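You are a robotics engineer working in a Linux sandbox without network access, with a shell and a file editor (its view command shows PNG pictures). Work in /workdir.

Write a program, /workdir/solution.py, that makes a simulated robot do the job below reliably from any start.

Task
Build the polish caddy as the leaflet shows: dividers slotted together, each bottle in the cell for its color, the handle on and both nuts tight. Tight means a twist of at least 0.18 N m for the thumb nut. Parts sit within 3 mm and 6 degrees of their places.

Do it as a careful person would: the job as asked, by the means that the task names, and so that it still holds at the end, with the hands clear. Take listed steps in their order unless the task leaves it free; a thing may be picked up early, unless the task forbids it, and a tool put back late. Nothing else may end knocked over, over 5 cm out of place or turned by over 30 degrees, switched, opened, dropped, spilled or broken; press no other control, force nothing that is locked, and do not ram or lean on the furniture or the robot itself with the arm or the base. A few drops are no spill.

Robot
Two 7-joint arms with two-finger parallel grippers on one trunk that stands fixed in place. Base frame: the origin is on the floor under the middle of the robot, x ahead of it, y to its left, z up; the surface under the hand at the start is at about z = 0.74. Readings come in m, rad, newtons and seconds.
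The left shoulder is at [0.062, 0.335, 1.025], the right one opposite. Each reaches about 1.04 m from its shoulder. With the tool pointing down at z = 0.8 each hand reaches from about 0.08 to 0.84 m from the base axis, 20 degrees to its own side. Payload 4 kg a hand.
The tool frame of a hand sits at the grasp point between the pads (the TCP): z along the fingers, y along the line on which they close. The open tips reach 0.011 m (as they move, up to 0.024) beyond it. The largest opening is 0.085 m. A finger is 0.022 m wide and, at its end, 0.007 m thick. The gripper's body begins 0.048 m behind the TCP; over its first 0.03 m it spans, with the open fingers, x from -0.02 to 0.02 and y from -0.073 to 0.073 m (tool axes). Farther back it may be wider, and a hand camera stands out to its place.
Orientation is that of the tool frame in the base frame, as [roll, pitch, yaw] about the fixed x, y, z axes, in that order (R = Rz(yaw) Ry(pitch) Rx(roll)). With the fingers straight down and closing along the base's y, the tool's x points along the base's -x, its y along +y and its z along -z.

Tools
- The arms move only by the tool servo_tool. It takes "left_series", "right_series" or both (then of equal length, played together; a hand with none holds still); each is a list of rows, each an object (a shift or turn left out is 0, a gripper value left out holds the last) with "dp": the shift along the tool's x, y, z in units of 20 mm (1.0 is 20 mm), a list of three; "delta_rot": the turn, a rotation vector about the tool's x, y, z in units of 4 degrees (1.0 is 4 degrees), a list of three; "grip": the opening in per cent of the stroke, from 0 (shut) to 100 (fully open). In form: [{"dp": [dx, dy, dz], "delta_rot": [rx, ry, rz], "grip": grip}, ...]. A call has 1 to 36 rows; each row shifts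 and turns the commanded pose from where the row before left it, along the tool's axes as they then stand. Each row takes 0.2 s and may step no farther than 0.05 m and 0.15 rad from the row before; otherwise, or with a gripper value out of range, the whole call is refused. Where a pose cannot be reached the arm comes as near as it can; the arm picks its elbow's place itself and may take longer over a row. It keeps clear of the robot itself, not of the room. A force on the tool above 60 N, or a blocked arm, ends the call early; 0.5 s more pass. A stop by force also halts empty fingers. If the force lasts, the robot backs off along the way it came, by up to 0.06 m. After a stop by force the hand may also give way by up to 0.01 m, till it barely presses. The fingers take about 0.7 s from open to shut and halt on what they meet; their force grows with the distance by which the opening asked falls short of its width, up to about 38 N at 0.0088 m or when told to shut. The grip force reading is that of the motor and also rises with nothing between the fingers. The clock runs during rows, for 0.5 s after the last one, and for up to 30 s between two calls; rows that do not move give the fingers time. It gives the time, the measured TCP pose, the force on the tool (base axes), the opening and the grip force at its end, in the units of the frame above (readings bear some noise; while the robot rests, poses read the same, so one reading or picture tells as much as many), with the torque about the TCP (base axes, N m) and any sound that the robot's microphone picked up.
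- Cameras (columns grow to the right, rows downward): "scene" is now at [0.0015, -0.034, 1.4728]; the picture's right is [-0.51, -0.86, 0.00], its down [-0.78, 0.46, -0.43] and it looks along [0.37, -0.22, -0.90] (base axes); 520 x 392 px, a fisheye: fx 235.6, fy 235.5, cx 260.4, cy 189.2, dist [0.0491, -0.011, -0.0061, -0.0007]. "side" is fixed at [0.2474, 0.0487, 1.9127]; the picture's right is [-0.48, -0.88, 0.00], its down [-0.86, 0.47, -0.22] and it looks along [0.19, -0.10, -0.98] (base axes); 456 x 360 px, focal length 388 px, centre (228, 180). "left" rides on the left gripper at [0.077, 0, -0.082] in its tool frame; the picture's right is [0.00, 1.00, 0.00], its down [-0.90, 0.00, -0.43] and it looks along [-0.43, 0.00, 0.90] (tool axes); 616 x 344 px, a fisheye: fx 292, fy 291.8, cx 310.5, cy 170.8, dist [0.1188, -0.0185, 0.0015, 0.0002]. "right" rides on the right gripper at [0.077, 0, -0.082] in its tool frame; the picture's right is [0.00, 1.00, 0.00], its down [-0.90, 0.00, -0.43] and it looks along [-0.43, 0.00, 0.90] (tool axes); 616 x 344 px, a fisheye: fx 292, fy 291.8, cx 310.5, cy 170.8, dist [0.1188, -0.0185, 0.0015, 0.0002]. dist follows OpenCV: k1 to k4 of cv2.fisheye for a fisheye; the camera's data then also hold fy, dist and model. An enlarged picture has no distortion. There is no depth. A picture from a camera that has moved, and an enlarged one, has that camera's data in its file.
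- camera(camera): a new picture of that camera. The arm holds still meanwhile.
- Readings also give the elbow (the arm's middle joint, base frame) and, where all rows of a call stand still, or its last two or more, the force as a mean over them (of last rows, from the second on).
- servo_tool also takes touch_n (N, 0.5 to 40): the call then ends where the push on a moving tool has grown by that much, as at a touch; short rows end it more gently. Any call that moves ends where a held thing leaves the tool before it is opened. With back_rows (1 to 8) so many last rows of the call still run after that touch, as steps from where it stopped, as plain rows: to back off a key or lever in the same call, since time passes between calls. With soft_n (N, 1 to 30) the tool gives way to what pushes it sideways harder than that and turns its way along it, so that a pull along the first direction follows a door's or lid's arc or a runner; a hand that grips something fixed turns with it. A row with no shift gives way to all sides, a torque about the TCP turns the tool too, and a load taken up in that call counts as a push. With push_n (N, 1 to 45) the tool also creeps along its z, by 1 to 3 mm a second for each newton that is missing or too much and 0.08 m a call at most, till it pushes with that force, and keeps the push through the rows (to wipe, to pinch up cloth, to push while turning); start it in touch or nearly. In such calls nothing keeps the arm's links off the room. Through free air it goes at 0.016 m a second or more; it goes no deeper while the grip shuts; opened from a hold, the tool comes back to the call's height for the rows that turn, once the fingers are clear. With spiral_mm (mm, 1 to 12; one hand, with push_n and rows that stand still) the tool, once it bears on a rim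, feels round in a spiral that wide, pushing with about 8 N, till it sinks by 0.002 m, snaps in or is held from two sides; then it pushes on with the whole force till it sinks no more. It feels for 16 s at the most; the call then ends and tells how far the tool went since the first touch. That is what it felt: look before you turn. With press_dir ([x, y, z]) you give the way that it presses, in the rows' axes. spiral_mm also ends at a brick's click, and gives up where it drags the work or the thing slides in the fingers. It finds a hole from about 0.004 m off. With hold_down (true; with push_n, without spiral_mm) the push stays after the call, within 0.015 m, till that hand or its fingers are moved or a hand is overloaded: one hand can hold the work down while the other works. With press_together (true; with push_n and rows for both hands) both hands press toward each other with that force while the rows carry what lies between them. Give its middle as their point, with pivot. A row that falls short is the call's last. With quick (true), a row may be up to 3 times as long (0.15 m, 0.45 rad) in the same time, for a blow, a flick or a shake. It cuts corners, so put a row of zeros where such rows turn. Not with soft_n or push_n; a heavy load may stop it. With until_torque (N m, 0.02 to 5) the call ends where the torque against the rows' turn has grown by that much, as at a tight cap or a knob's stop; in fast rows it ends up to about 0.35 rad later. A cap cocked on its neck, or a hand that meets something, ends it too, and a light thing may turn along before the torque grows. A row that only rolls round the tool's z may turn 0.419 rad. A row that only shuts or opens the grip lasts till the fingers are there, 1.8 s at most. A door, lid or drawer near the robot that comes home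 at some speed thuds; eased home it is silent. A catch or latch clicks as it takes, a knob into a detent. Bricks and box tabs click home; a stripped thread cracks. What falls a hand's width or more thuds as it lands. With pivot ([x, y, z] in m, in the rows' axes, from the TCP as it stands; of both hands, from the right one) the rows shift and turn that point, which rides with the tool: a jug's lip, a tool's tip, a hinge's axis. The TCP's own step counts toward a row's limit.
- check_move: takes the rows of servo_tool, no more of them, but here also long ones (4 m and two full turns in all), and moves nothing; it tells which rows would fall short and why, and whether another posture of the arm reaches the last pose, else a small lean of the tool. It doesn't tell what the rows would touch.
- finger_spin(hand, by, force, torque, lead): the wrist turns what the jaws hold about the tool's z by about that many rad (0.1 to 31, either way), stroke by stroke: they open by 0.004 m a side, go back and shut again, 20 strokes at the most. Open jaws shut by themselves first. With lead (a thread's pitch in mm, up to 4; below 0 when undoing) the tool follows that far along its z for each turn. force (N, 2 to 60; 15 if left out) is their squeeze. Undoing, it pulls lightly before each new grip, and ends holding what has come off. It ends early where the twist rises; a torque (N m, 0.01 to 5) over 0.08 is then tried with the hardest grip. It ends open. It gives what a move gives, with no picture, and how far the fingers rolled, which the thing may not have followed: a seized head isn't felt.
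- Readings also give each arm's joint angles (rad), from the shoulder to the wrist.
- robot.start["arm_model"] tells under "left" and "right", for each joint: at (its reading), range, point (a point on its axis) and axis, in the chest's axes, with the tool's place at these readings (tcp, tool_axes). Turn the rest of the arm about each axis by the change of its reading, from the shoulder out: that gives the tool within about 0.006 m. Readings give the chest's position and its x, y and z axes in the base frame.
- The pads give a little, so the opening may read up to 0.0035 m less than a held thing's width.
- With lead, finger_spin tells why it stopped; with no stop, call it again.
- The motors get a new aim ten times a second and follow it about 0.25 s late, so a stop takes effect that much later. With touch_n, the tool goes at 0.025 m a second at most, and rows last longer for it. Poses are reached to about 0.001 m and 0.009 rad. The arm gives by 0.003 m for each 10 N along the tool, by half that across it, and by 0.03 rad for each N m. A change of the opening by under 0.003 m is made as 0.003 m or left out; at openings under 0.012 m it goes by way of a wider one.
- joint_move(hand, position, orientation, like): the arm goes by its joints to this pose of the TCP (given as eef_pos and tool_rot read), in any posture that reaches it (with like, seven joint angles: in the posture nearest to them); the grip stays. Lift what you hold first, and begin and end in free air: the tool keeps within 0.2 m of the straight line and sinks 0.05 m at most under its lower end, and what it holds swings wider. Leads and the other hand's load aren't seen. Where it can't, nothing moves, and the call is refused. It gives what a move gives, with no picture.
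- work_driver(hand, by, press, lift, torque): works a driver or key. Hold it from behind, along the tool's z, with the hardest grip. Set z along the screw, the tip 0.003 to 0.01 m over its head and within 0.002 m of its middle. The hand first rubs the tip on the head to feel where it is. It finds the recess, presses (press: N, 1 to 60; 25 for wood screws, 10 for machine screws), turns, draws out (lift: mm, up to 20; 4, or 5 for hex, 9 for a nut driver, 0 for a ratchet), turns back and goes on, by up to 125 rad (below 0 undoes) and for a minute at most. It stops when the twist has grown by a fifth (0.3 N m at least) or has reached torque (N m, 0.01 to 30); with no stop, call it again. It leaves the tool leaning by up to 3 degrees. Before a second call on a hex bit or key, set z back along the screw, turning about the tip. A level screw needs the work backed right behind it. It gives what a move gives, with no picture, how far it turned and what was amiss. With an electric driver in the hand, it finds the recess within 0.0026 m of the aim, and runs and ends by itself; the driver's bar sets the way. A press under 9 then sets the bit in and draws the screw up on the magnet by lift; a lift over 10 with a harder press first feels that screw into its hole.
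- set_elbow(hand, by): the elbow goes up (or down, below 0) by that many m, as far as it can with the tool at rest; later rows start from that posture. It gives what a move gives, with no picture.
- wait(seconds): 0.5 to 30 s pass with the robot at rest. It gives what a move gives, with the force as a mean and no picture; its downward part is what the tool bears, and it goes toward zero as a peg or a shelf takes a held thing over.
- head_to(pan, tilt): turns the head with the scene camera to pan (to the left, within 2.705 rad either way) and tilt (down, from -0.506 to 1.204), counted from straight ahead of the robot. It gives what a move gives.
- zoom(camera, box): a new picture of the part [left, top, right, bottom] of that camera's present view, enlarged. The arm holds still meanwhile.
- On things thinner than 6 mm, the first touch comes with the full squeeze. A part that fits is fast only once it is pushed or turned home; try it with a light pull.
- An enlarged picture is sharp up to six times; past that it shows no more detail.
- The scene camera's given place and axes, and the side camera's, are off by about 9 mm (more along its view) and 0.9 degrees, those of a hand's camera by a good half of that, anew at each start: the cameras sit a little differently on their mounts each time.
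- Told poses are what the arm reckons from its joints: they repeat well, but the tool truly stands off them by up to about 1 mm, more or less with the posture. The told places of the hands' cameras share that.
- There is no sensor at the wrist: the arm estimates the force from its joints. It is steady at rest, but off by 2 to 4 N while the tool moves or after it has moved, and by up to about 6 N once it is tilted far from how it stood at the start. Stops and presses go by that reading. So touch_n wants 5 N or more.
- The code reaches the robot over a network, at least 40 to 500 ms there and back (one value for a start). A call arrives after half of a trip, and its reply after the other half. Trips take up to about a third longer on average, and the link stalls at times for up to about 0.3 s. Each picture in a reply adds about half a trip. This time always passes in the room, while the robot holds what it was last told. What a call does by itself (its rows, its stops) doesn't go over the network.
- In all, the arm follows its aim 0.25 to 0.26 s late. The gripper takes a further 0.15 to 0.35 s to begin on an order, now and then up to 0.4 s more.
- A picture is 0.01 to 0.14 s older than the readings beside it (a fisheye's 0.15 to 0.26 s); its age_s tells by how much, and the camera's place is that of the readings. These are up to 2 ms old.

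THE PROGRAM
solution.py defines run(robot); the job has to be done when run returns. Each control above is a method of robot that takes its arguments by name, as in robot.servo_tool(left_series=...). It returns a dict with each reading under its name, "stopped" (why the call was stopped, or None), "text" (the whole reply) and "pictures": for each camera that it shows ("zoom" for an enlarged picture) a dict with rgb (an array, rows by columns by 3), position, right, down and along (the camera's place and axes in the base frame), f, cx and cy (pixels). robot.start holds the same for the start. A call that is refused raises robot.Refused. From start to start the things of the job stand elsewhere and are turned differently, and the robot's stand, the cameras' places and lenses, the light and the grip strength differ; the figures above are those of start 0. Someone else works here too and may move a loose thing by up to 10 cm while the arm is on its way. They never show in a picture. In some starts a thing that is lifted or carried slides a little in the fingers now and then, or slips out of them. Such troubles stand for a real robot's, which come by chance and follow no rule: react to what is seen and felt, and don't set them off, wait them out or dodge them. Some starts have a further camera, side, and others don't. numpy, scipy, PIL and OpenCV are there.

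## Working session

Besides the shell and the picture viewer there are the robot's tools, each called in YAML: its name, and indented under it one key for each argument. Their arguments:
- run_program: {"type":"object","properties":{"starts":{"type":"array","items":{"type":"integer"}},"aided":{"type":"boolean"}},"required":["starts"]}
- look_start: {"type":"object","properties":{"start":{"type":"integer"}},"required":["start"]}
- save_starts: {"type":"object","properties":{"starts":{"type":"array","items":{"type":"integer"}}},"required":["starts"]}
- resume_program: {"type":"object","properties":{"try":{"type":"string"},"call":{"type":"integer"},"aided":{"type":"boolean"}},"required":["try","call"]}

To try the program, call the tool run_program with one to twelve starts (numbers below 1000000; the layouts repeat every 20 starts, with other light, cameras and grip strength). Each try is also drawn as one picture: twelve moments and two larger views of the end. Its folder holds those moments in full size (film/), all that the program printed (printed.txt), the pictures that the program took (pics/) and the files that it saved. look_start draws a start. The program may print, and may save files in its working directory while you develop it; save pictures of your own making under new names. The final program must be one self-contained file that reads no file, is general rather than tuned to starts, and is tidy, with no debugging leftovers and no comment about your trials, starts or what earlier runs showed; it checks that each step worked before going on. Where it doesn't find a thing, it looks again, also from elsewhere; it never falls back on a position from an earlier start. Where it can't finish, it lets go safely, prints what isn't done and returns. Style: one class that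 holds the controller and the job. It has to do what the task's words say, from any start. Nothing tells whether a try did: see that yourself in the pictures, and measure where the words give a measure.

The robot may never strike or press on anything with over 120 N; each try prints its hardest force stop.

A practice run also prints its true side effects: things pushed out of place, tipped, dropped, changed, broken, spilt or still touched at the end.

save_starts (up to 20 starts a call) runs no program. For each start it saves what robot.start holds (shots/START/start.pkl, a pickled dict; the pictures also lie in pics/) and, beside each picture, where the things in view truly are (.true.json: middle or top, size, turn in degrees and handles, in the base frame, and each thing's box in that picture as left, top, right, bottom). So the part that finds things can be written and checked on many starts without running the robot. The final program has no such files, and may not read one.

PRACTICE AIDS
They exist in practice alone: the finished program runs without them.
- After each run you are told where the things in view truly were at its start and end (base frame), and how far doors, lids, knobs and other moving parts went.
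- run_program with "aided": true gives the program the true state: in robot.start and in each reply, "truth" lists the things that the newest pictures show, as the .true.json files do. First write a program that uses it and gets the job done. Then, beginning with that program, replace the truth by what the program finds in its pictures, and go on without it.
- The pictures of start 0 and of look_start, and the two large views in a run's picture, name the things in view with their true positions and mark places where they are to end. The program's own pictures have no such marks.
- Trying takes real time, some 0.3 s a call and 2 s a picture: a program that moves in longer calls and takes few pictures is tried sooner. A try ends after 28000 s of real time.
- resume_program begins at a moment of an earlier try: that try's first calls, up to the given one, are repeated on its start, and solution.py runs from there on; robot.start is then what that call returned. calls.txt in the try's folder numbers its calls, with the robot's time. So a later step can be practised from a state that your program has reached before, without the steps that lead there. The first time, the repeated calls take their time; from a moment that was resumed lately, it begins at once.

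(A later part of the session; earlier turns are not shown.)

```bash
cd /workdir; cat src/d_fit.py src/e_find.py
```

```text
    # ---- Fitting models to pictures ----

    @staticmethod
    def pixels(view, points):
        """Picture positions and depths of base-frame points."""
        local = (np.asarray(points) - view.pose[:3, 3]) @ view.pose[:3, :3]
        return view.centre + view.f * local[..., :2] / np.maximum(local[..., 2:], 1e-3), local[..., 2]

    @staticmethod
    def sample(image, uv):
        uv = np.asarray(uv, np.float32)
        return cv2.remap(image, uv[..., 0], uv[..., 1], cv2.INTER_LINEAR, borderMode=cv2.BORDER_REPLICATE)

    @staticmethod
    def tint(rgb):
        """Two hue measures and a damped brightness; their steps depend little on light and shadow."""
        return np.log(np.maximum(rgb, 0) + 12) @ TINT

    def solids(self, view, things):
        """The pieces of these things that reach into the picture."""
        found, size = [], view.rgb.shape[1::-1]
        for thing in things:
            for part in thing.pieces:
                uv, depth = self.pixels(view, place(thing.pose, part.points))
                low, high = uv.min(0), uv.max(0)
                if depth.max() > 0.01 and (high > 0).all() and (low < size).all():
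                    found.append(Record(thing=thing, part=part, uv=uv, depth=depth, low=low, high=high))
        return found

    @staticmethod
    def nearest(view, uv, solids):
        """For each picture point the index of the solid seen there (-1 for the table) and its depth."""
        rays = np.c_[(uv - view.centre) / view.f, np.ones(len(uv))]
        depth = (TABLE - 2 * MM - view.pose[2, 3]) / np.minimum(rays @ view.pose[2, :3], -1e-3)
        index = np.full(len(uv), -1)
        for k, solid in enumerate(solids):
            close = np.flatnonzero(((uv >= solid.low) & (uv <= solid.high)).all(1))
            if len(close):
                planes = solid.part.planes @ np.linalg.inv(solid.thing.pose) @ view.pose
                slope = rays[close] @ planes[:, :3].T
                cut = -planes[:, 3] / np.where(np.abs(slope) < 1e-9, 1e-9, slope)
                enter = np.where(slope < 0, cut, 0).max(1)
                hit = (enter > 0.01) & (enter < np.minimum(np.where(slope < 0, np.inf, cut).min(1), depth[close]))
                depth[close[hit]], index[close[hit]] = enter[hit], k
        return index, depth

    def outline(self, view, things, scenery, keen):
        """Visible points on the outlines of the things, with normals and the step in tint to expect."""
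        solids = self.solids(view, things + scenery + view.arms)
        size, rows = np.array(view.rgb.shape[1::-1]), []
        for k, solid in enumerate(solids):
            owner = [i for i, thing in enumerate(things) if thing is solid.thing]
            if not owner or solid.depth.min() < 0.01:
                continue
            ring = cv2.convexHull(solid.uv.astype(np.float32), returnPoints=False)[:, 0]
            a, b = ring, np.roll(ring, -1)
            sides = solid.uv[b] - solid.uv[a]
            lengths = np.linalg.norm(sides, axis=1) + 1e-9
            marks = np.r_[0, np.cumsum(lengths)]
            at = np.arange(1, marks[-1], min(4.0, marks[-1] / 24))
            side = np.searchsorted(marks, at, "right") - 1
            share = ((at - marks[side]) / lengths[side])[:, None]
            uv = solid.uv[a[side]] + share * sides[side]
            near, far = (1 - share) / solid.depth[a[side], None], share / solid.depth[b[side], None]
            points = (near * solid.part.points[a[side]] + far * solid.part.points[b[side]]) / (near + far)
            normals = sides[side] @ [[0, -1], [1, 0]] / lengths[side, None]
            row = np.c_[points, uv, normals, np.tile([owner[0], k], (len(at), 1)), 1 / (near + far)]
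            rows.append(row[((uv > 4) & (uv < size - 5)).all(1)])
        rows = np.vstack(rows + [np.zeros((0, 10))])
        uv, normals, own = rows[:, 3:5], rows[:, 5:7], rows[:, 8].astype(int)
        index, depth = self.nearest(view, np.vstack([uv + d * normals for d in (-1, 1.5, 4)]), solids)
        inner, outer, beyond = index.reshape(3, -1)
        trust = np.where(depth.reshape(3, -1)[1] - rows[:, 9] < 3 * MM, 0.2, 1.0)  # edges in contact lie in shadow
        stuffs = np.array([solid.part.stuff for solid in solids] + ["table"])
        tints = self.tint(np.array([COLOURS[stuff] for stuff in stuffs], float))
        step = tints[outer] - tints[own]
        faint = np.linalg.norm(step, axis=1) < 0.06  # like against like: just a step in shading, either way
        apart = np.array([all(solid.thing is not thing for thing in things) for solid in solids] + [True])[outer]
        step[faint] = (0, 0, 0.06)
        keep = (inner == own) & (stuffs[outer] == stuffs[beyond]) & (stuffs[outer] != "robot") & (~faint | apart & keen)
        return Record(points=rows[keep, :3], uv=uv[keep], normals=normals[keep], step=step[keep], faint=faint[keep],
                      owner=rows[keep, 7].astype(int), trust=trust[keep], view=view)

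    def profiles(self, edge, things, reach):
        """At each offset along the outline's normals, how well the picture shows the expected step, and how steep it is."""
        view = edge.view
        depth = np.median(self.pixels(view, self.spots(edge, things))[1])
        stride = max(0.5, reach * view.f / depth / 20)
        count = int(max(reach * view.f / depth, 2.5) / stride)
        width = max(view.blur, 0.8 * stride) / stride
        margin = int(3 * width) + 1
        offsets = np.arange(-count - margin, count + margin + 1) * stride
        image = cv2.GaussianBlur(view.rgb.astype(np.float32), (0, 0), max(0.6, 0.5 * stride))
        colours = self.sample(image, edge.uv[:, None] + edge.normals[:, None] * offsets[:, None])
        wanted = edge.step / (edge.step ** 2).sum(1, keepdims=True)
        level = np.einsum("nsc,nc->ns", self.tint(colours), wanted)
        response = gaussian_filter1d(level, width, axis=1, order=1) * width * np.sqrt(2 * np.pi)
        response[edge.faint] = np.abs(response[edge.faint])
        steepness = np.linalg.norm(gaussian_filter1d(colours, width, axis=1, order=1), axis=2)
        return offsets[margin:-margin], response[:, margin:-margin], steepness[:, margin:-margin]

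    @staticmethod
    def spots(edge, things):
        poses = np.array([thing.pose for thing in things])[edge.owner]
        return np.einsum("nij,nj->ni", poses[:, :3, :3], edge.points) + poses[:, :3, 3]

    def slopes(self, edge, things):
        """Outline points in the base frame, their pixels, and how a shift moves those along the normals."""
        view, spots = edge.view, self.spots(edge, things)
        uv, depth = self.pixels(view, spots)
        lean = -(edge.normals * (uv - view.centre)).sum(1)
        return spots, uv, np.c_[edge.normals * view.f, lean] / depth[:, None] @ view.pose[:3, :3].T

    @staticmethod
    def leverage(frame, spots, slopes):
        """Pixel motion for each of the six small motions of a frame."""
        return np.hstack([slopes @ frame[:3, :3], np.cross(spots - frame[:3, 3], slopes) @ frame[:3, :3]])

    def match(self, edge, things, reach):
        """Sets, for each outline point, the picture edge that it belongs to and that edge's strength."""
        offsets, response, steepness = self.profiles(edge, things, reach)
        peak = (response[:, 1:-1] >= response[:, :-2]) & (response[:, 1:-1] > response[:, 2:])
        merit = peak * np.minimum(response[:, 1:-1], 0.8) * (1 - 0.5 * (offsets[1:-1] / offsets[-1]) ** 2)
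        close = np.abs(offsets[1:-1] - offsets[merit.argmax(1) + 1, None]) <= 1.5 * edge.view.blur  # tints draw an edge to its dark side
        best, rows = (steepness[:, 1:-1] * close).argmax(1) + 1, np.arange(len(merit))
        before, top, after = (steepness[rows, best + k] for k in (-1, 0, 1))
        shift = np.clip(0.5 * (before - after) / np.minimum(before - 2 * top + after, -1e-9), -0.5, 0.5)
        edge.target = edge.uv + edge.normals * (offsets[best] + shift * (offsets[1] - offsets[0]))[:, None]
        edge.strength = np.clip(merit.max(1) / 0.3 - 0.3, 0, 1)

    def fit(self, views, things, scenery, reaches, mounts=(), keen=False):
        """Moves things and views (and camera mounts) within their play until the outlines lie on the pictures' edges.

        Leaves in each thing the number of its outline points in view and the share of them that are matched.
        """
        items = things + views + list(mounts)
        starts = [item.pose.copy() for item in items]
        stiffness = np.concatenate([1 / np.maximum(item.play, 1e-7) ** 2 for item in items])
        own = np.zeros((len(items), 6))
        for reach in reaches:
            edges = [edge for edge in (self.outline(view, things, scenery, keen) for view in views) if len(edge.uv)]
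            for edge in edges:
                self.match(edge, things, reach)
            for loosen in (1.0, 0.6, 0.35, 0.35):
                matrix, pull = np.diag(stiffness), -stiffness * own.ravel()
                for edge in edges:
                    spots, uv, slopes = self.slopes(edge, things)
                    scale = np.linalg.norm(slopes, axis=1)
                    edge.miss = ((edge.target - uv) * edge.normals).sum(1)
                    edge.noise = np.hypot(0.5 * edge.view.blur, 0.1 * MM * scale)
                    spread = np.hypot(edge.noise, 0.4 * loosen * reach * scale)
                    weight = edge.view.weight * edge.trust * edge.strength / (3 * spread) ** 2 / (1 + (edge.miss / spread) ** 2) ** 2
                    jacobian = np.zeros((len(uv), len(items), 6))
                    for k, item in enumerate(items):
                        if k < len(things):
                            jacobian[:, k] = self.leverage(item.pose, spots, slopes) * (edge.owner == k)[:, None]
                        elif item is edge.view or item is edge.view.mount:
                            jacobian[:, k] = -self.leverage(edge.view.pose, spots, slopes)
                    jacobian = jacobian.reshape(len(uv), -1)
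                    matrix += jacobian.T @ (jacobian * weight[:, None])
                    pull += jacobian.T @ (edge.miss * weight)
                own += np.linalg.solve(matrix, pull).reshape(-1, 6)
                for item, start, motion in zip(items, starts, own):
                    shared = sum(own[k] for k, other in enumerate(items) if other is getattr(item, "mount", None))
                    item.pose = start @ pose(*np.split(motion + shared, 2))
        for k, thing in enumerate(things):
            trust = [edge.trust * (edge.owner == k) for edge in edges]
            good = [edge.strength * (np.abs(edge.miss) < 3 * edge.noise) for edge in edges]
            thing.seen = sum(t.sum() for t in trust)
            thing.match = sum(t @ g for t, g in zip(trust, good)) / max(thing.seen, 1)
        return edges

    # ---- Finding things on the table ----

    def balance(self, view):
        """Notes where a picture could show the table, and its tints as under even, white light."""
        uv = np.stack(np.meshgrid(*map(np.arange, view.rgb.shape[1::-1])), 2)
        rays = np.dstack([(uv - view.centre) / view.f, np.ones(uv.shape[:2])]) @ view.pose[:3, :3].T
        spots = view.pose[:2, 3] + rays[..., :2] * (TABLE - view.pose[2, 3]) / np.minimum(rays[..., 2:], -1e-3)
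        view.spots = np.dstack([spots, np.full(spots.shape[:2], TABLE)])
        view.ground = ((spots > (GRID_X[0] - 0.04, GRID_Y[0])) & (spots < (GRID_X[-1], GRID_Y[-1]))).all(2)
        middle = np.clip((spots - (0.55, -0.1)) / (0.35, 0.65), -1, 1)
        uv = uv[5::10, 5::10].reshape(-1, 2)
        bare = self.nearest(view, uv, self.solids(view, list(self.things.values()) + view.arms))[0] < 0
        bare &= (np.abs(middle[uv[:, 1], uv[:, 0]]) < 1).all(1)
        u, v = uv[bare if bare.sum() > 40 else slice(None)].T
        rgb = cv2.GaussianBlur(view.rgb, (0, 0), 0.8) + 1.0
        rgb *= 140 / np.median(rgb[v, u], axis=0)
        terms = np.dstack([np.ones(rgb.shape[:2]), middle, middle ** 2, middle.prod(2)])
        light, slope = np.log(rgb[v, u] / 140), np.zeros(6)
        for _ in range(6):
            weighted = terms[v, u].T / (1 + (((light.T - terms[v, u] @ slope) / 0.1) ** 2).mean(0)) ** 2
            slope = np.linalg.solve(weighted @ terms[v, u] + 3 * np.eye(6), weighted @ light.mean(1))
        view.tints = np.float32(self.tint(rgb / np.exp(np.clip(terms @ slope, -0.3, 0.3))[..., None]))

    def likeness(self, view, stuff):
        """For each pixel, how much it looks like this material and unlike the table."""
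        if not view.likenesses:
            self.balance(view)
        if stuff not in view.likenesses:
            rivals = ["table"] + ["walnut"] * (stuff in ("red", "orange", "brass"))
            own, *rivals = ((view.tints - self.tint(np.array(COLOURS[name], float))) ** 2 for name in [stuff] + rivals)
            nearer = np.min([(rival - own) @ np.array([0.12, 0.08, 0.03]) ** -2 for rival in rivals], axis=0)
            alike = np.float32(np.exp(-0.5 * own @ np.array([0.35, 0.16, 0.16]) ** -2) * (0.5 + 0.5 * np.tanh(nearer / 4)))
            view.likenesses[stuff] = cv2.morphologyEx(alike, cv2.MORPH_CLOSE, np.ones((31, 31))) if stuff == "paper" else alike
        return view.likenesses[stuff]

    def evidence(self, view, stuff, others):
        """The likeness to a material where the table could be seen in the picture, and a mask of those pixels."""
        covered = np.zeros(view.rgb.shape[:2], np.uint8)
        for solid in self.solids(view, others + view.arms):
            if solid.depth.min() > 0.01:
                cv2.fillConvexPoly(covered, cv2.convexHull(np.int32(solid.uv)), 1)
        likeness = self.likeness(view, stuff)
        clear = np.float32(np.pad((view.ground * (1 - widen(covered, 1)))[1:-1, 1:-1], 1))
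        return np.dstack([likeness * clear, clear])

    def peaks(self, views, evidence, clouds, hull, postures, free):
        """Poses on the table at which the points of each material meet its colour in the pictures."""
        pad, layers, found = 64, {}, []

        def layer(stuff, level):
            """The mean likeness in all views over the grid at one height."""
            if (stuff, level) not in layers:
                grid = np.stack(np.broadcast_arrays(GRID_X[:, None], GRID_Y, TABLE + level * CELL), 2)
                total = sum(self.sample(image, self.pixels(view, grid)[0]) for view, image in zip(views, evidence[stuff]))
                layers[stuff, level] = np.pad(total[..., 0] / np.maximum(total[..., 1], 1), pad, "edge")
            return layers[stuff, level]

        def agreement(stuff, marks):
            marks = marks[::len(marks) // 64 + 1] + (pad, pad, 0)
            return sum(layer(stuff, level)[i:i + len(GRID_X), j:j + len(GRID_Y)] for i, j, level in marks) / len(marks)

        for posture in postures:
            marks = {stuff: np.round(place(posture, points) / CELL).astype(int) for stuff, points in clouds.items()}
            hidden = np.zeros((2 * pad, 2 * pad), np.uint8)  # the table under and behind the thing
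            cv2.fillConvexPoly(hidden, cv2.convexHull(np.int32(place(posture, hull) @ [[0, 1], [1, 0], [0, 0.7]] / CELL + pad)), 1)
            around = np.pad(np.argwhere(widen(hidden, 5) > widen(hidden, 2)) - pad, ((0, 0), (0, 1)))
            scores = [np.maximum(agreement(stuff, points) - 1.5 * agreement(stuff, around), 0) for stuff, points in marks.items()]
            score = free * np.prod(scores, axis=0) ** (1 / len(scores))
            tops = np.argwhere((score >= cv2.dilate(score, np.ones((7, 7)))) & (score > 0.06))
            found += [(score[i, j], pose((GRID_X[i], GRID_Y[j], TABLE)) @ posture) for i, j in tops]
        return [frame for _, frame in sorted(found, key=lambda entry: -entry[0])[:80]]

    def contrast(self, views, evidence, clouds, hull, frame):
        """How much more the pictures show the thing's colours inside its outline than round it."""
        inside, outside = np.zeros((2, len(clouds), 2))
        for k, view in enumerate(views):
            uv, depth = self.pixels(view, place(frame, hull))
            if depth.min() > 0.03:
                gap = 7 * MM * view.f / depth.mean() * np.array([(np.cos(a), np.sin(a)) for a in np.arange(8) * np.pi / 4])
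                ring = cv2.convexHull(np.float32(uv[:, None] + gap).reshape(-1, 2))[:, 0]
                marks = np.r_[0, np.cumsum(np.linalg.norm(np.roll(ring, -1, 0) - ring, axis=1))]
                ring = np.stack([np.interp(np.linspace(0, marks[-1], 64), marks[:-1], u, period=marks[-1]) for u in ring.T], 1)
                for j, (stuff, points) in enumerate(clouds.items()):
                    inside[j] += self.sample(evidence[stuff][k], self.pixels(view, place(frame, points))[0][None])[0].mean(0)
                    outside[j] += self.sample(evidence[stuff][k], ring[None])[0].mean(0)
        return np.mean(inside[:, 0] / np.maximum(inside[:, 1], 0.8) - 2 * outside[:, 0] / np.maximum(outside[:, 1], 0.1))

    def assembly(self, thing):
        """A thing as one body with the parts that sit on it."""
        riders = [moved(part.pieces, part.offset) for part in self.parts if part.on is thing]
        return Record(pieces=sum(riders, thing.pieces), pose=thing.pose, play=play((20, 20, 0), (0, 0, 8)))

    def others(self, *things):
        return [other for other in self.things.values() if not any(other is thing or other.on is thing for thing in things)]

    def note(self, thing, frame):
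        """Notes where a thing stands, and with it the parts that sit on it."""
        thing.pose, self.things[thing.name] = frame, thing
        for part in self.parts:
            if part.on is thing:
                self.note(part, frame @ part.offset)

    def attach(self, part, carrier, offset):
        part.on, part.offset = carrier, offset
        self.note(part, carrier.pose @ offset)

    def forget(self, part):
        """Notes that a part is not known to be where it was."""
        part.on = None
        self.things.pop(part.name, None)

    def settle(self, views, thing, frame, reach):
        """The thing's assembly, fitted to the pictures from this pose on; it slides and turns on the table only."""
        level = flat(frame)
        trial = self.assembly(thing)
        trial.pieces, trial.pose = moved(trial.pieces, np.linalg.inv(level) @ frame), level
        self.fit([Record(**vars(view)) for view in views], [trial], self.others(thing), np.geomspace(reach, 1.5 * MM, 5))
        trial.pose = trial.pose @ np.linalg.inv(level) @ frame
        return trial

    def locate(self, views, thing):
        """Searches for a thing, standing or fallen, whichever is likelier first; tells whether it is found."""
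        ways = [self.scan] * bool(thing.postures) + [self.rummage] * (thing.former is not None)
        return any(way(views, thing) for way in (ways if thing.name in self.things else ways[::-1]))

    def scan(self, views, thing):
        """Notes a thing where it fits the pictures best, standing on the table; tells whether it does anywhere."""
        others, pieces = self.others(thing), self.assembly(thing).pieces
        clouds = samples(pieces, 200, 0.08)
        hull, evidence = corners(pieces), {stuff: [self.evidence(view, stuff, others) for view in views] for stuff in clouds}
        contrast = partial(self.contrast, views, evidence, clouds, hull)
        frames = self.peaks(views, evidence, clouds, hull, thing.postures, relief(others, GRID_X, GRID_Y) < MM)
        tried, merit, best = [], 0.1, None
        for frame in sorted(frames, key=contrast, reverse=True)[:8]:
            frame = climb(contrast, frame, np.abs(hull).max())
            if merit < 0.3 and all(np.abs(place(frame - other, hull)).max() > 0.008 for other in tried):
                tried.append(frame)
                trial = self.settle(views, thing, frame, 14 * MM)
                colour = max(contrast(trial.pose), 0.2 * (trial.seen > 600))  # a long outline speaks for itself
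                if (value := colour * trial.match * min(trial.seen / 40, 1)) > merit and trial.match > 0.45:
                    merit, best = value, trial
        if best:
            self.note(thing, best.pose)
        return best is not None

    def confirm(self, views, thing, reach, least):
        """Tells whether a thing still stands about where it was, and notes its place anew."""
        trial = self.settle(views, thing, thing.pose, reach)
        if there := trial.seen > 20 and trial.match > least:
            self.note(thing, trial.pose)
        return there
```

```bash
cd /workdir; cat src/ee_fallen.py src/f_survey.py src/g_plan.py
```

```text
    # ---- Finding a part that has fallen ----

    def news(self, view):
        """For each pixel, how clearly it has changed since work on the present part began."""
        before, slack = np.zeros_like(view.rgb), 1
        for earlier in self.before:
            if earlier.name == view.name:
                uv, slack = np.float32(self.pixels(earlier, view.spots)[0]), max(round(view.f / earlier.f), 1)
                cv2.remap(earlier.rgb, uv, None, cv2.INTER_LINEAR, before, cv2.BORDER_TRANSPARENT)
        known = before.any(2) if before.any() else slice(None)
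        now, before = (np.log(cv2.GaussianBlur(np.float32(rgb), (0, 0), slack) + 12) for rgb in (view.rgb, before))
        now -= np.median((now - before)[known])
        return np.clip(np.maximum(now - widen(before, slack), -widen(-before, slack) - now).max(2) / 0.06 - 0.3, 0, 1)

    def clues(self, view, part):
        """For each pixel, how much it speaks for the part being there, and how far off the known things are."""
        stuffs, shape = list(samples(part.pieces, 1)), view.rgb.shape[:2]
        likeness = np.minimum(np.max([self.likeness(view, stuff) for stuff in stuffs], axis=0) / 0.4, 1)
        uv, solids = np.indices(shape)[::-1].reshape(2, -1).T, self.solids(view, self.others(part) + view.arms)
        index, depth = self.nearest(view, uv, solids)
        ghost = self.nearest(view, uv, self.solids(view, [Record(pieces=part.pieces, pose=part.former)]))[1] < depth
        alike = np.array([solid.part.stuff in stuffs + ["paper"] for solid in solids] + [False])[index]
        ghost, alike = (widen(np.uint8(mask).reshape(shape), int(view.f / 300) + 1) for mask in (ghost, alike))
        news = self.news(view)  # it says nothing where the part was, and little in front of the part's own colours
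        vote = likeness * np.where(alike, 0.25 + np.where(ghost, 0.1, 0.45 * news), np.maximum(news, ghost)) - 0.35
        return np.float32(np.dstack([cv2.GaussianBlur(np.float32(vote), (0, 0), 1.5), depth.reshape(shape)]))

    def hunches(self, views, part, low, high):
        """Poses between two corners in which a part would explain the pictures, best first; and their rating."""
        def votes(view, image, spots):
            uv, depth = self.pixels(view, spots)
            vote, limit = np.moveaxis(self.sample(image, uv), 2, 0)
            return vote * (depth < limit + 4 * MM) * ((uv > 0) & (uv < len(image))).all(2)

        def rate(frames):
            """The votes within the outline, less a toll for reaching into other things or floating above them."""
            spots = points @ frames[:, :3, :3].transpose(0, 2, 1) + frames[:, None, :3, 3]
            sunk = self.sample(heights, (spots[..., 1::-1] - (MAP_Y[0], MAP_X[0])) / MM) + TABLE - spots[..., 2]
            rating = -np.clip(sunk / (3 * MM) - 0.3, 0, 1).mean(1) - np.clip(-sunk.max(1) / 0.04, 0, 1)
            for view, image in clues:
                sight = np.einsum("ni,nij->nj", view.pose[:3, 3] - spots.mean(1), frames[:, :3, :3])
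                facing = np.maximum(sight @ normals.T, 0) / np.linalg.norm(sight, axis=1, keepdims=True)
                rating += 4 * (votes(view, image, spots) * facing).mean(1) / len(clues)
            return rating

        clues, (points, normals) = [(view, self.clues(view, part)) for view in views], skin(part.pieces, 160)
        heights = cv2.erode(relief(self.others(part), MAP_X, MAP_Y), np.ones((3, 3)))
        chance, count, middle = np.random.default_rng(0), 400, points.mean(0)
        scatter = chance.uniform(low, high, (500, 500, 3))
        odds = np.float64(sum(votes(view, image, scatter) for view, image in clues)).clip(0).ravel() ** 4 + 1e-12
        frames = np.array([pose(spot, turn) @ pose(-point) for spot, turn, point in zip(
            chance.choice(scatter.reshape(-1, 3), count, p=odds / odds.sum()),
            Rotation.random(count, chance).as_matrix(), chance.choice(points, count))])
        best, nudges, size = rate(frames), np.tile(np.eye(4), (count, 1, 1)), np.linalg.norm(points - middle, axis=1).max()
        for step in np.geomspace(12 * MM, MM, 150):
            nudges[:, :3, :3] = Rotation.from_rotvec(chance.normal(0, step / size, (count, 3))).as_matrix()
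            nudges[:, :3, 3] = middle - nudges[:, :3, :3] @ middle + chance.normal(0, step / 2, (count, 3))
            ratings = rate(frames @ nudges)
            frames, best = np.where((ratings > best)[:, None, None], frames @ nudges, frames), np.maximum(ratings, best)
        return frames[np.argsort(-best)], rate

    def poise(self, views, part, frame, reach):
        """The part, fitted freely to the pictures from this pose on."""
        middle = pose(corners(part.pieces).mean(0))
        body = Record(pieces=moved(part.pieces, np.linalg.inv(middle)), pose=frame @ middle, play=play(15, 20))
        views = [Record(**{**vars(view), "play": np.minimum(view.play, play(1, 0.1))}) for view in views]
        self.fit(views, [body], self.others(part), np.geomspace(reach, 1.2 * MM, 5), keen=True)
        return Record(pose=body.pose @ np.linalg.inv(middle), match=body.match * min(body.seen / 80, 1))

    def inspect(self, part, guess):
        """The best fit of a part to close pictures round a guessed pose, with its merit."""
        hull = corners(part.pieces)
        middle, size = place(guess, hull.mean(0)), np.ptp(hull, axis=0).max() / 2 + 0.01
        views = [self.look(name, middle, size + 0.03) for name in self.mounts]
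        frames, rate = self.hunches(views, part, middle - size, middle + size)
        starts = [guess @ pose(turn=(lean * DEG, 0, 0)) for lean in (0, -10, 10)]
        starts += [frame @ about(hull.mean(0), (flip, 0, 0)) for frame in frames[[0, 3, 10, 30]] for flip in (0, np.pi)]
        bodies = [self.poise(views, part, frame, 7 * MM) for frame in starts]
        for body, rating in zip(bodies, rate(np.array([body.pose for body in bodies]))):
            body.merit = body.match + rating
        return max(bodies, key=lambda body: body.merit)

    def rummage(self, views, part):
        """Searches for a part that may lie anywhere and anyhow; tells whether it is found."""
        hull, guesses = corners(part.pieces), []
        for frame in self.hunches(views, part, (GRID_X[0], GRID_Y[0], TABLE), (GRID_X[-1], GRID_Y[-1], TABLE + 0.1))[0]:
            if len(guesses) < 2 and all(np.linalg.norm(place(frame - other, hull.mean(0))) > 0.05 for other in guesses):
                guesses.append(frame)
        best = max((self.inspect(part, guess) for guess in guesses + [part.former]), key=lambda body: body.merit)
        if best.match < 0.5 or best.merit < 0.6:
            return False
        level = pose(turn=(0, 0, bearing(best.pose[2, :2]) * (len(part.symmetries) > 2)))  # a round part's y
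        part.slack = SNUG
        self.note(part, bedded(best.pose @ level, hull))
        for carrier in (self.base, self.rack, self.strip):
            if relief([carrier], *place(part.pose, hull.mean(0))[:2, None]).any():
                self.attach(part, carrier, np.linalg.inv(carrier.pose) @ part.pose)
        return True

    # ---- Getting to know the table ----

    def visit(self, hand, point, side, tilt, distance):
        """Takes a hand to a vantage, kept above everything."""
        tool = self.vantage(hand, point, side, tilt, distance)
        room = self.headroom(self.skyline(), place(tool, hand_cloud(STROKE)))
        self.travel(hand, self.within_reach(hand, lifted(tool, max(0.01 - room, 0))))

    def portrait(self, name, thing, margin=0.02):
        return self.look(name, place(thing.pose, corners(self.assembly(thing).pieces)), margin)

    def overview(self):
        """Pictures of the whole table, with both hands out of the way."""
        for hand in HANDS:
            self.rest(hand)
        return ([self.look("scene", (0.54, y, TABLE), 0.36) for y in (0.28, -0.1, -0.48)]
                + [self.look(hand, (0.56, y, TABLE), 0.45) for hand, y in zip(HANDS, (0.05, -0.15))])

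    def search(self, views, thing):
        """Finds a thing in these pictures, or else in further ones from over the table."""
        if self.locate(views, thing):
            return
        self.things = {other.name: other for other in self.others(thing)}
        for hand, x, y in (("right", 0.42, -0.5), ("right", 0.68, -0.3), ("right", 0.42, -0.15),
                           ("left", 0.42, 0.2), ("left", 0.68, 0.05)):
            point = np.array([x, y, TABLE])
            self.visit(hand, point, bearing(point - self.shoulders[hand]) + 100 * DEG * np.sign(y), 20 * DEG, 0.42)
            view = self.look(hand, point, 0.3)
            self.rest(hand)
            if self.locate([view], thing):
                return
        raise RuntimeError(f"the {thing.name} is not to be found")

    def calibrate(self):
        """Finds how the cameras sit on their mounts, from pictures of the base; gives those pictures."""
        views, mounts = [], {name: Record(pose=pose(), play=play(6, 0.6)) for name in HANDS}
        middle = place(self.base.pose, (0, 0, 0.02))
        for hand in HANDS:
            for side, tilt, distance in ((-80, 25, 0.27), (0, 40, 0.34), (80, 25, 0.36)):
                self.visit(hand, middle, bearing(middle - self.shoulders[hand]) + side * DEG, tilt * DEG, distance)
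                views.append(self.portrait(hand, self.base, 0.03))
            self.rest(hand)
            views.append(self.portrait(hand, self.base, 0.03))
        scene, in_scene, base = self.portrait("scene", self.base, 0.04), self.assembly(self.base), self.assembly(self.base)
        scene.play = play(9, 0.9)
        self.fit([scene], [in_scene], [], np.geomspace(14 * MM, MM, 7))
        if in_scene.match < 0.5:
            return None
        self.locate(views[1::4] + views[2::4], self.base)
        base.pose = max((self.base.pose @ turn for turn in spins(2)), key=lambda frame: frame[:3, 0] @ in_scene.pose[:3, 0])
        for view in views:
            view.mount, view.play = mounts[view.name], play(0.5, 0.09)
        self.fit(views, [base], [], np.array([16, 10, 6, 3, 1.5, 0.8]) * MM, mounts.values())
        if min(self.settle([view], self.base, base.pose, 1.5 * MM).match for view in views) < 0.4:
            return None
        self.note(self.base, base.pose)
        scene.pose = base.pose @ np.linalg.inv(in_scene.pose) @ scene.pose
        self.mounts["scene"] = np.linalg.inv(camera_pose(self.lenses["scene"])) @ scene.pose
        for hand in HANDS:
            self.mounts[hand] = self.mounts[hand] @ mounts[hand].pose
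        return views + [scene]

    def lettering(self, view, frame):
        """How much fine print a picture shows on the base's front, if the base stands so; None without a clear sight."""
        face = place(frame, np.stack(np.broadcast_arrays(np.arange(-24, 24, 0.5), -47.5, np.arange(3.5, 11, 0.5)[:, None]), 2) * MM)
        uv, depth = self.pixels(view, face)
        sight = view.pose[:3, 3] - face.mean((0, 1))
        if -frame[:3, 1] @ sight / (sight @ sight) * view.f * MM < 0.5 or (uv < 0).any() or (uv > view.rgb.shape[1::-1]).any():
            return None
        if (self.nearest(view, uv.reshape(-1, 2), self.solids(view, self.others(self.base) + view.arms))[1] < depth.ravel()).mean() > 0.02:
            return None
        level = np.log(self.sample(view.rgb, uv).mean(2) + 12)
        return (level - gaussian_filter1d(level, 5, axis=1))[:, 16:-16].std(0).mean()

    def face_front(self, views):
        """Turns the base's frame so that its FRONT print is at -y."""
        frames = [self.base.pose @ turn for turn in spins(2)]
        for hand, side in ((None, 0), ("left", 130), ("right", -130), ("left", 45), ("right", -45)):
            if hand:
                self.visit(hand, self.base.pose[:3, 3], side * DEG, 45 * DEG, 0.3)
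                views = [self.portrait(hand, self.base)]
                self.rest(hand)
            marks = [[mark for view in views if (mark := self.lettering(view, frame)) is not None] for frame in frames]
            votes = [np.median(seen) - 0.06 if seen else 0 for seen in marks]
            if abs(votes[0] - votes[1]) > 0.025:
                self.note(self.base, frames[np.argmax(votes)])
                self.base.postures = spins(30, np.pi, bearing(self.base.pose[:3, 0]) - np.pi / 2)
                return
        raise RuntimeError("the front of the base cannot be made out")

    def survey(self):
        for hand in HANDS:
            self.rest(hand)
        self.call("head_to", pan=-0.15, tilt=1.0)
        self.call("wait", seconds=0.5)
        self.lenses["scene"] = self.call("camera", camera="scene")["pictures"]["scene"]
        for _ in range(3):
            views = self.overview()[:3]
            for thing in (self.leaflet, self.base):
                self.search(views, thing)
            if portraits := self.calibrate():
                break
        else:
            raise RuntimeError("the cameras do not agree on where the base is")
        views = self.overview()
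        loose = sorted((part for part in self.parts if not part.on), key=lambda part: part.name == "white bottle")
        for thing in [self.leaflet, self.strip, self.rack] + loose:
            self.search(views, thing)
        self.face_front(portraits)
        racks = [self.portrait(name, self.rack) for name in ("scene", "left")]
        same, turned = (self.settle(racks, self.rack, self.rack.pose @ turn, 4 * MM) for turn in spins(2))
        self.note(self.rack, (turned if turned.match > same.match + 0.08 else same).pose)
        self.rack.postures = spins(30, np.pi, bearing(self.rack.pose[:3, 0]) - np.pi / 2)
        first, second = self.parts[-2:]
        if (first.pose - second.pose)[:3, 3] @ self.base.pose[:3, 0] < 0:
            first.pose, second.pose = second.pose, first.pose
        footprints = [place(thing.pose, corners(thing.pieces))[:, :2] for thing in self.things.values()]
        self.bounds = ConvexHull(np.vstack(footprints)).equations  # the table reaches at least this far

    def refresh(self, part):
        """Looks whether anything has been moved, and gives the pictures; the base and this part have to be found."""
        views = self.overview()
        carried = [grip.part for grip in self.held.values()]
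        standing = [thing for thing in self.others(self.leaflet, *carried) if not thing.on]
        missing = [thing for thing in standing if not self.confirm(views, thing, 5 * MM, 0.45)]
        for thing in missing + [part] * (part.name not in self.things):
            if thing is (part.on or part) or thing is self.base:
                self.search(views, thing)
            else:
                self.locate(views, thing)
        return views

    # ---- Choosing hands and grasps ----

    def effort(self, hand, tool, maps, width):
        """How awkward a tool pose is; infinite where the hand cannot get."""
        if -tool[2, 2] < np.cos(56 * DEG) or (twist := abs(self.twist(hand, tool))) > 165 * DEG:
            return np.inf
        if not (self.reaches(hand, tool) and self.reaches(hand, lifted(tool, 0.1))):
            return np.inf
        points = place(tool, hand_cloud(round(width, 3)))
        room = max((margin for margin, heights in zip(MARGINS, maps) if self.headroom(heights, points) > 0), default=0)
        lean, stretch = np.arccos(min(-tool[2, 2], 1)), np.linalg.norm(self.outward(hand, tool)) / (UPPER_ARM + FOREARM)
        balks = sum((np.abs(between(tool, other)) < play(90, 12)).all() for other in self.balked)
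        return (lean / 0.4) ** 2 + (twist / 2.2) ** 4 + 3 * stretch ** 20 + 16 / room + 8 * balks if room else np.inf

    def options(self, part, frame, maps, grasps, slack, sweep=(pose(),)):
        """For each hand and grasp that can be at a part in this pose, the least effort and the symmetry that gives it."""
        found = {}
        for hand, (k, way) in product(HANDS, enumerate(grasps)):
            efforts = [max(self.effort(hand, frame @ turn @ swept @ way.pose, maps, way.width + slack) for swept in sweep)
                       for turn in part.symmetries]
            if min(efforts) < np.inf:
                found[hand, k] = Record(hand=hand, grasp=way, effort=min(efforts), turn=part.symmetries[np.argmin(efforts)])
        return found

    @staticmethod
    def pair(takes, puts):
        """The hand and grasp that suit both ends of a carry best."""
        plans = [Record(hand=take.hand, grasp=take.grasp, turn=take.turn, put=puts[key], effort=take.effort + puts[key].effort)
                 for key, take in takes.items() if key in puts]
        return min(plans, key=lambda plan: plan.effort, default=Record(effort=np.inf))

    @staticmethod
    def offer(puts, key, **put):
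        if key not in puts or put["effort"] < puts[key].effort:
            puts[key] = Record(**put)

    def free_spots(self, part):
        """Places on the bare table with room for a part, nearest to it first."""
        room = cv2.distanceTransform(np.uint8(relief(self.others(part), GRID_X, GRID_Y) == 0), cv2.DIST_L2, 5) * CELL
        spots = {(GRID_X[i], GRID_Y[j], TABLE): room[i, j] for i in range(0, 150, 8) for j in range(0, len(GRID_Y), 8)
                 if (self.bounds @ (GRID_X[i], GRID_Y[j], 1)).max() < -0.02}
        needed = min(np.ptp(corners(part.pieces), axis=0).max() / 2 + 0.06, 0.8 * max(spots.values()))
        return sorted((spot for spot in spots if spots[spot] >= needed), key=lambda spot: np.linalg.norm(spot - part.pose[:3, 3]))

    def add_stops(self, part, maps, puts):
        """Adds the ways on that lead over up to three stops on the table, and as a last resort any stop at all."""
        spots, points = self.free_spots(part), place(part.pose, corners(part.pieces))
        postures = part.stops or [pose(), pose(-np.r_[points.mean(0)[:2], points[:, 2].min() - 0.01]) @ part.pose]
        frames = [pose(spot) @ posture for spot in spots[::len(spots) // 10 + 1] for posture in postures]
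        stops = [(frame, self.options(part, frame, maps, part.grasps + part.spares, SNUG)) for frame in frames]
        for frame, options in stops * 3:
            onward = min(self.pair(options, puts).effort + 10, 200)
            for key, option in options.items():
                self.offer(puts, key, effort=option.effort + onward, stop=frame @ option.turn, partner=None)

    def add_handovers(self, part, maps, takes, puts):
        """Adds the ways on in which the other hand takes the part over, the two hands pointing down in a V."""
        for (key, take), put, turn in product(takes.items(), list(puts.values()), part.symmetries):
            tools = {take.hand: take.grasp.pose, put.hand: turn @ put.grasp.pose}
            if len(tools) < 2 or not -0.35 < tools["left"][:3, 2] @ tools["right"][:3, 2] < 0.5:
                continue
            widths = {way.hand: round(way.grasp.width + SNUG, 3) for way in (take, put)}
            points = place(np.linalg.inv(tools["left"]) @ tools["right"], hand_cloud(widths["right"]))
            if any(((np.c_[points, np.ones(len(points))] @ solid.planes.T).max(1) < 4 * MM).any()
                   for solid in gripper_pieces(widths["left"])):
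                continue
            left, right = (tools[hand][:3, 2] for hand in HANDS)
            upright = Rotation.align_vectors([(0, 1, 0), (0, 0, -1)], [right - left, right + left])[0].as_matrix()
            for spin in spins(3, 90 * DEG, -30 * DEG):
                frame = pose(MEETING) @ spin @ pose(turn=upright) @ pose(-(tools["left"] + tools["right"])[:3, 3] / 2)
                effort = sum(self.effort(hand, frame @ tools[hand], maps, widths[hand]) for hand in HANDS)
                self.offer(puts, key, effort=effort + put.effort + 20, stop=frame,
                           partner=Record(hand=put.hand, grasp=put.grasp, turn=turn))

    def plan(self, part, aside):
        """How to carry a part on: to its place or, where no one grasp will do, to the other hand or to a stop."""
        maps, grasps = self.terrain(part, MARGINS), part.grasps + part.spares
        takes = {(hand, k): Record(hand=hand, grasp=way, effort=0, turn=pose())
                 for hand, grip in self.held.items() for k, way in enumerate(grasps) if way is grip.grasp}
        takes = takes or self.options(part, part.pose, maps, grasps, part.slack)
        puts = self.options(part, self.base.pose @ part.goal, maps, part.grasps, SNUG, part.sweep)
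        puts = {key: Record(**vars(put), stop=None) for key, put in puts.items() if not aside}
        if self.pair(takes, puts).effort > 30 and not part.threaded:
            if not part.stops:
                self.add_handovers(part, maps, takes, puts)
            self.add_stops(part, maps, puts)
        return self.pair(takes, puts)
```

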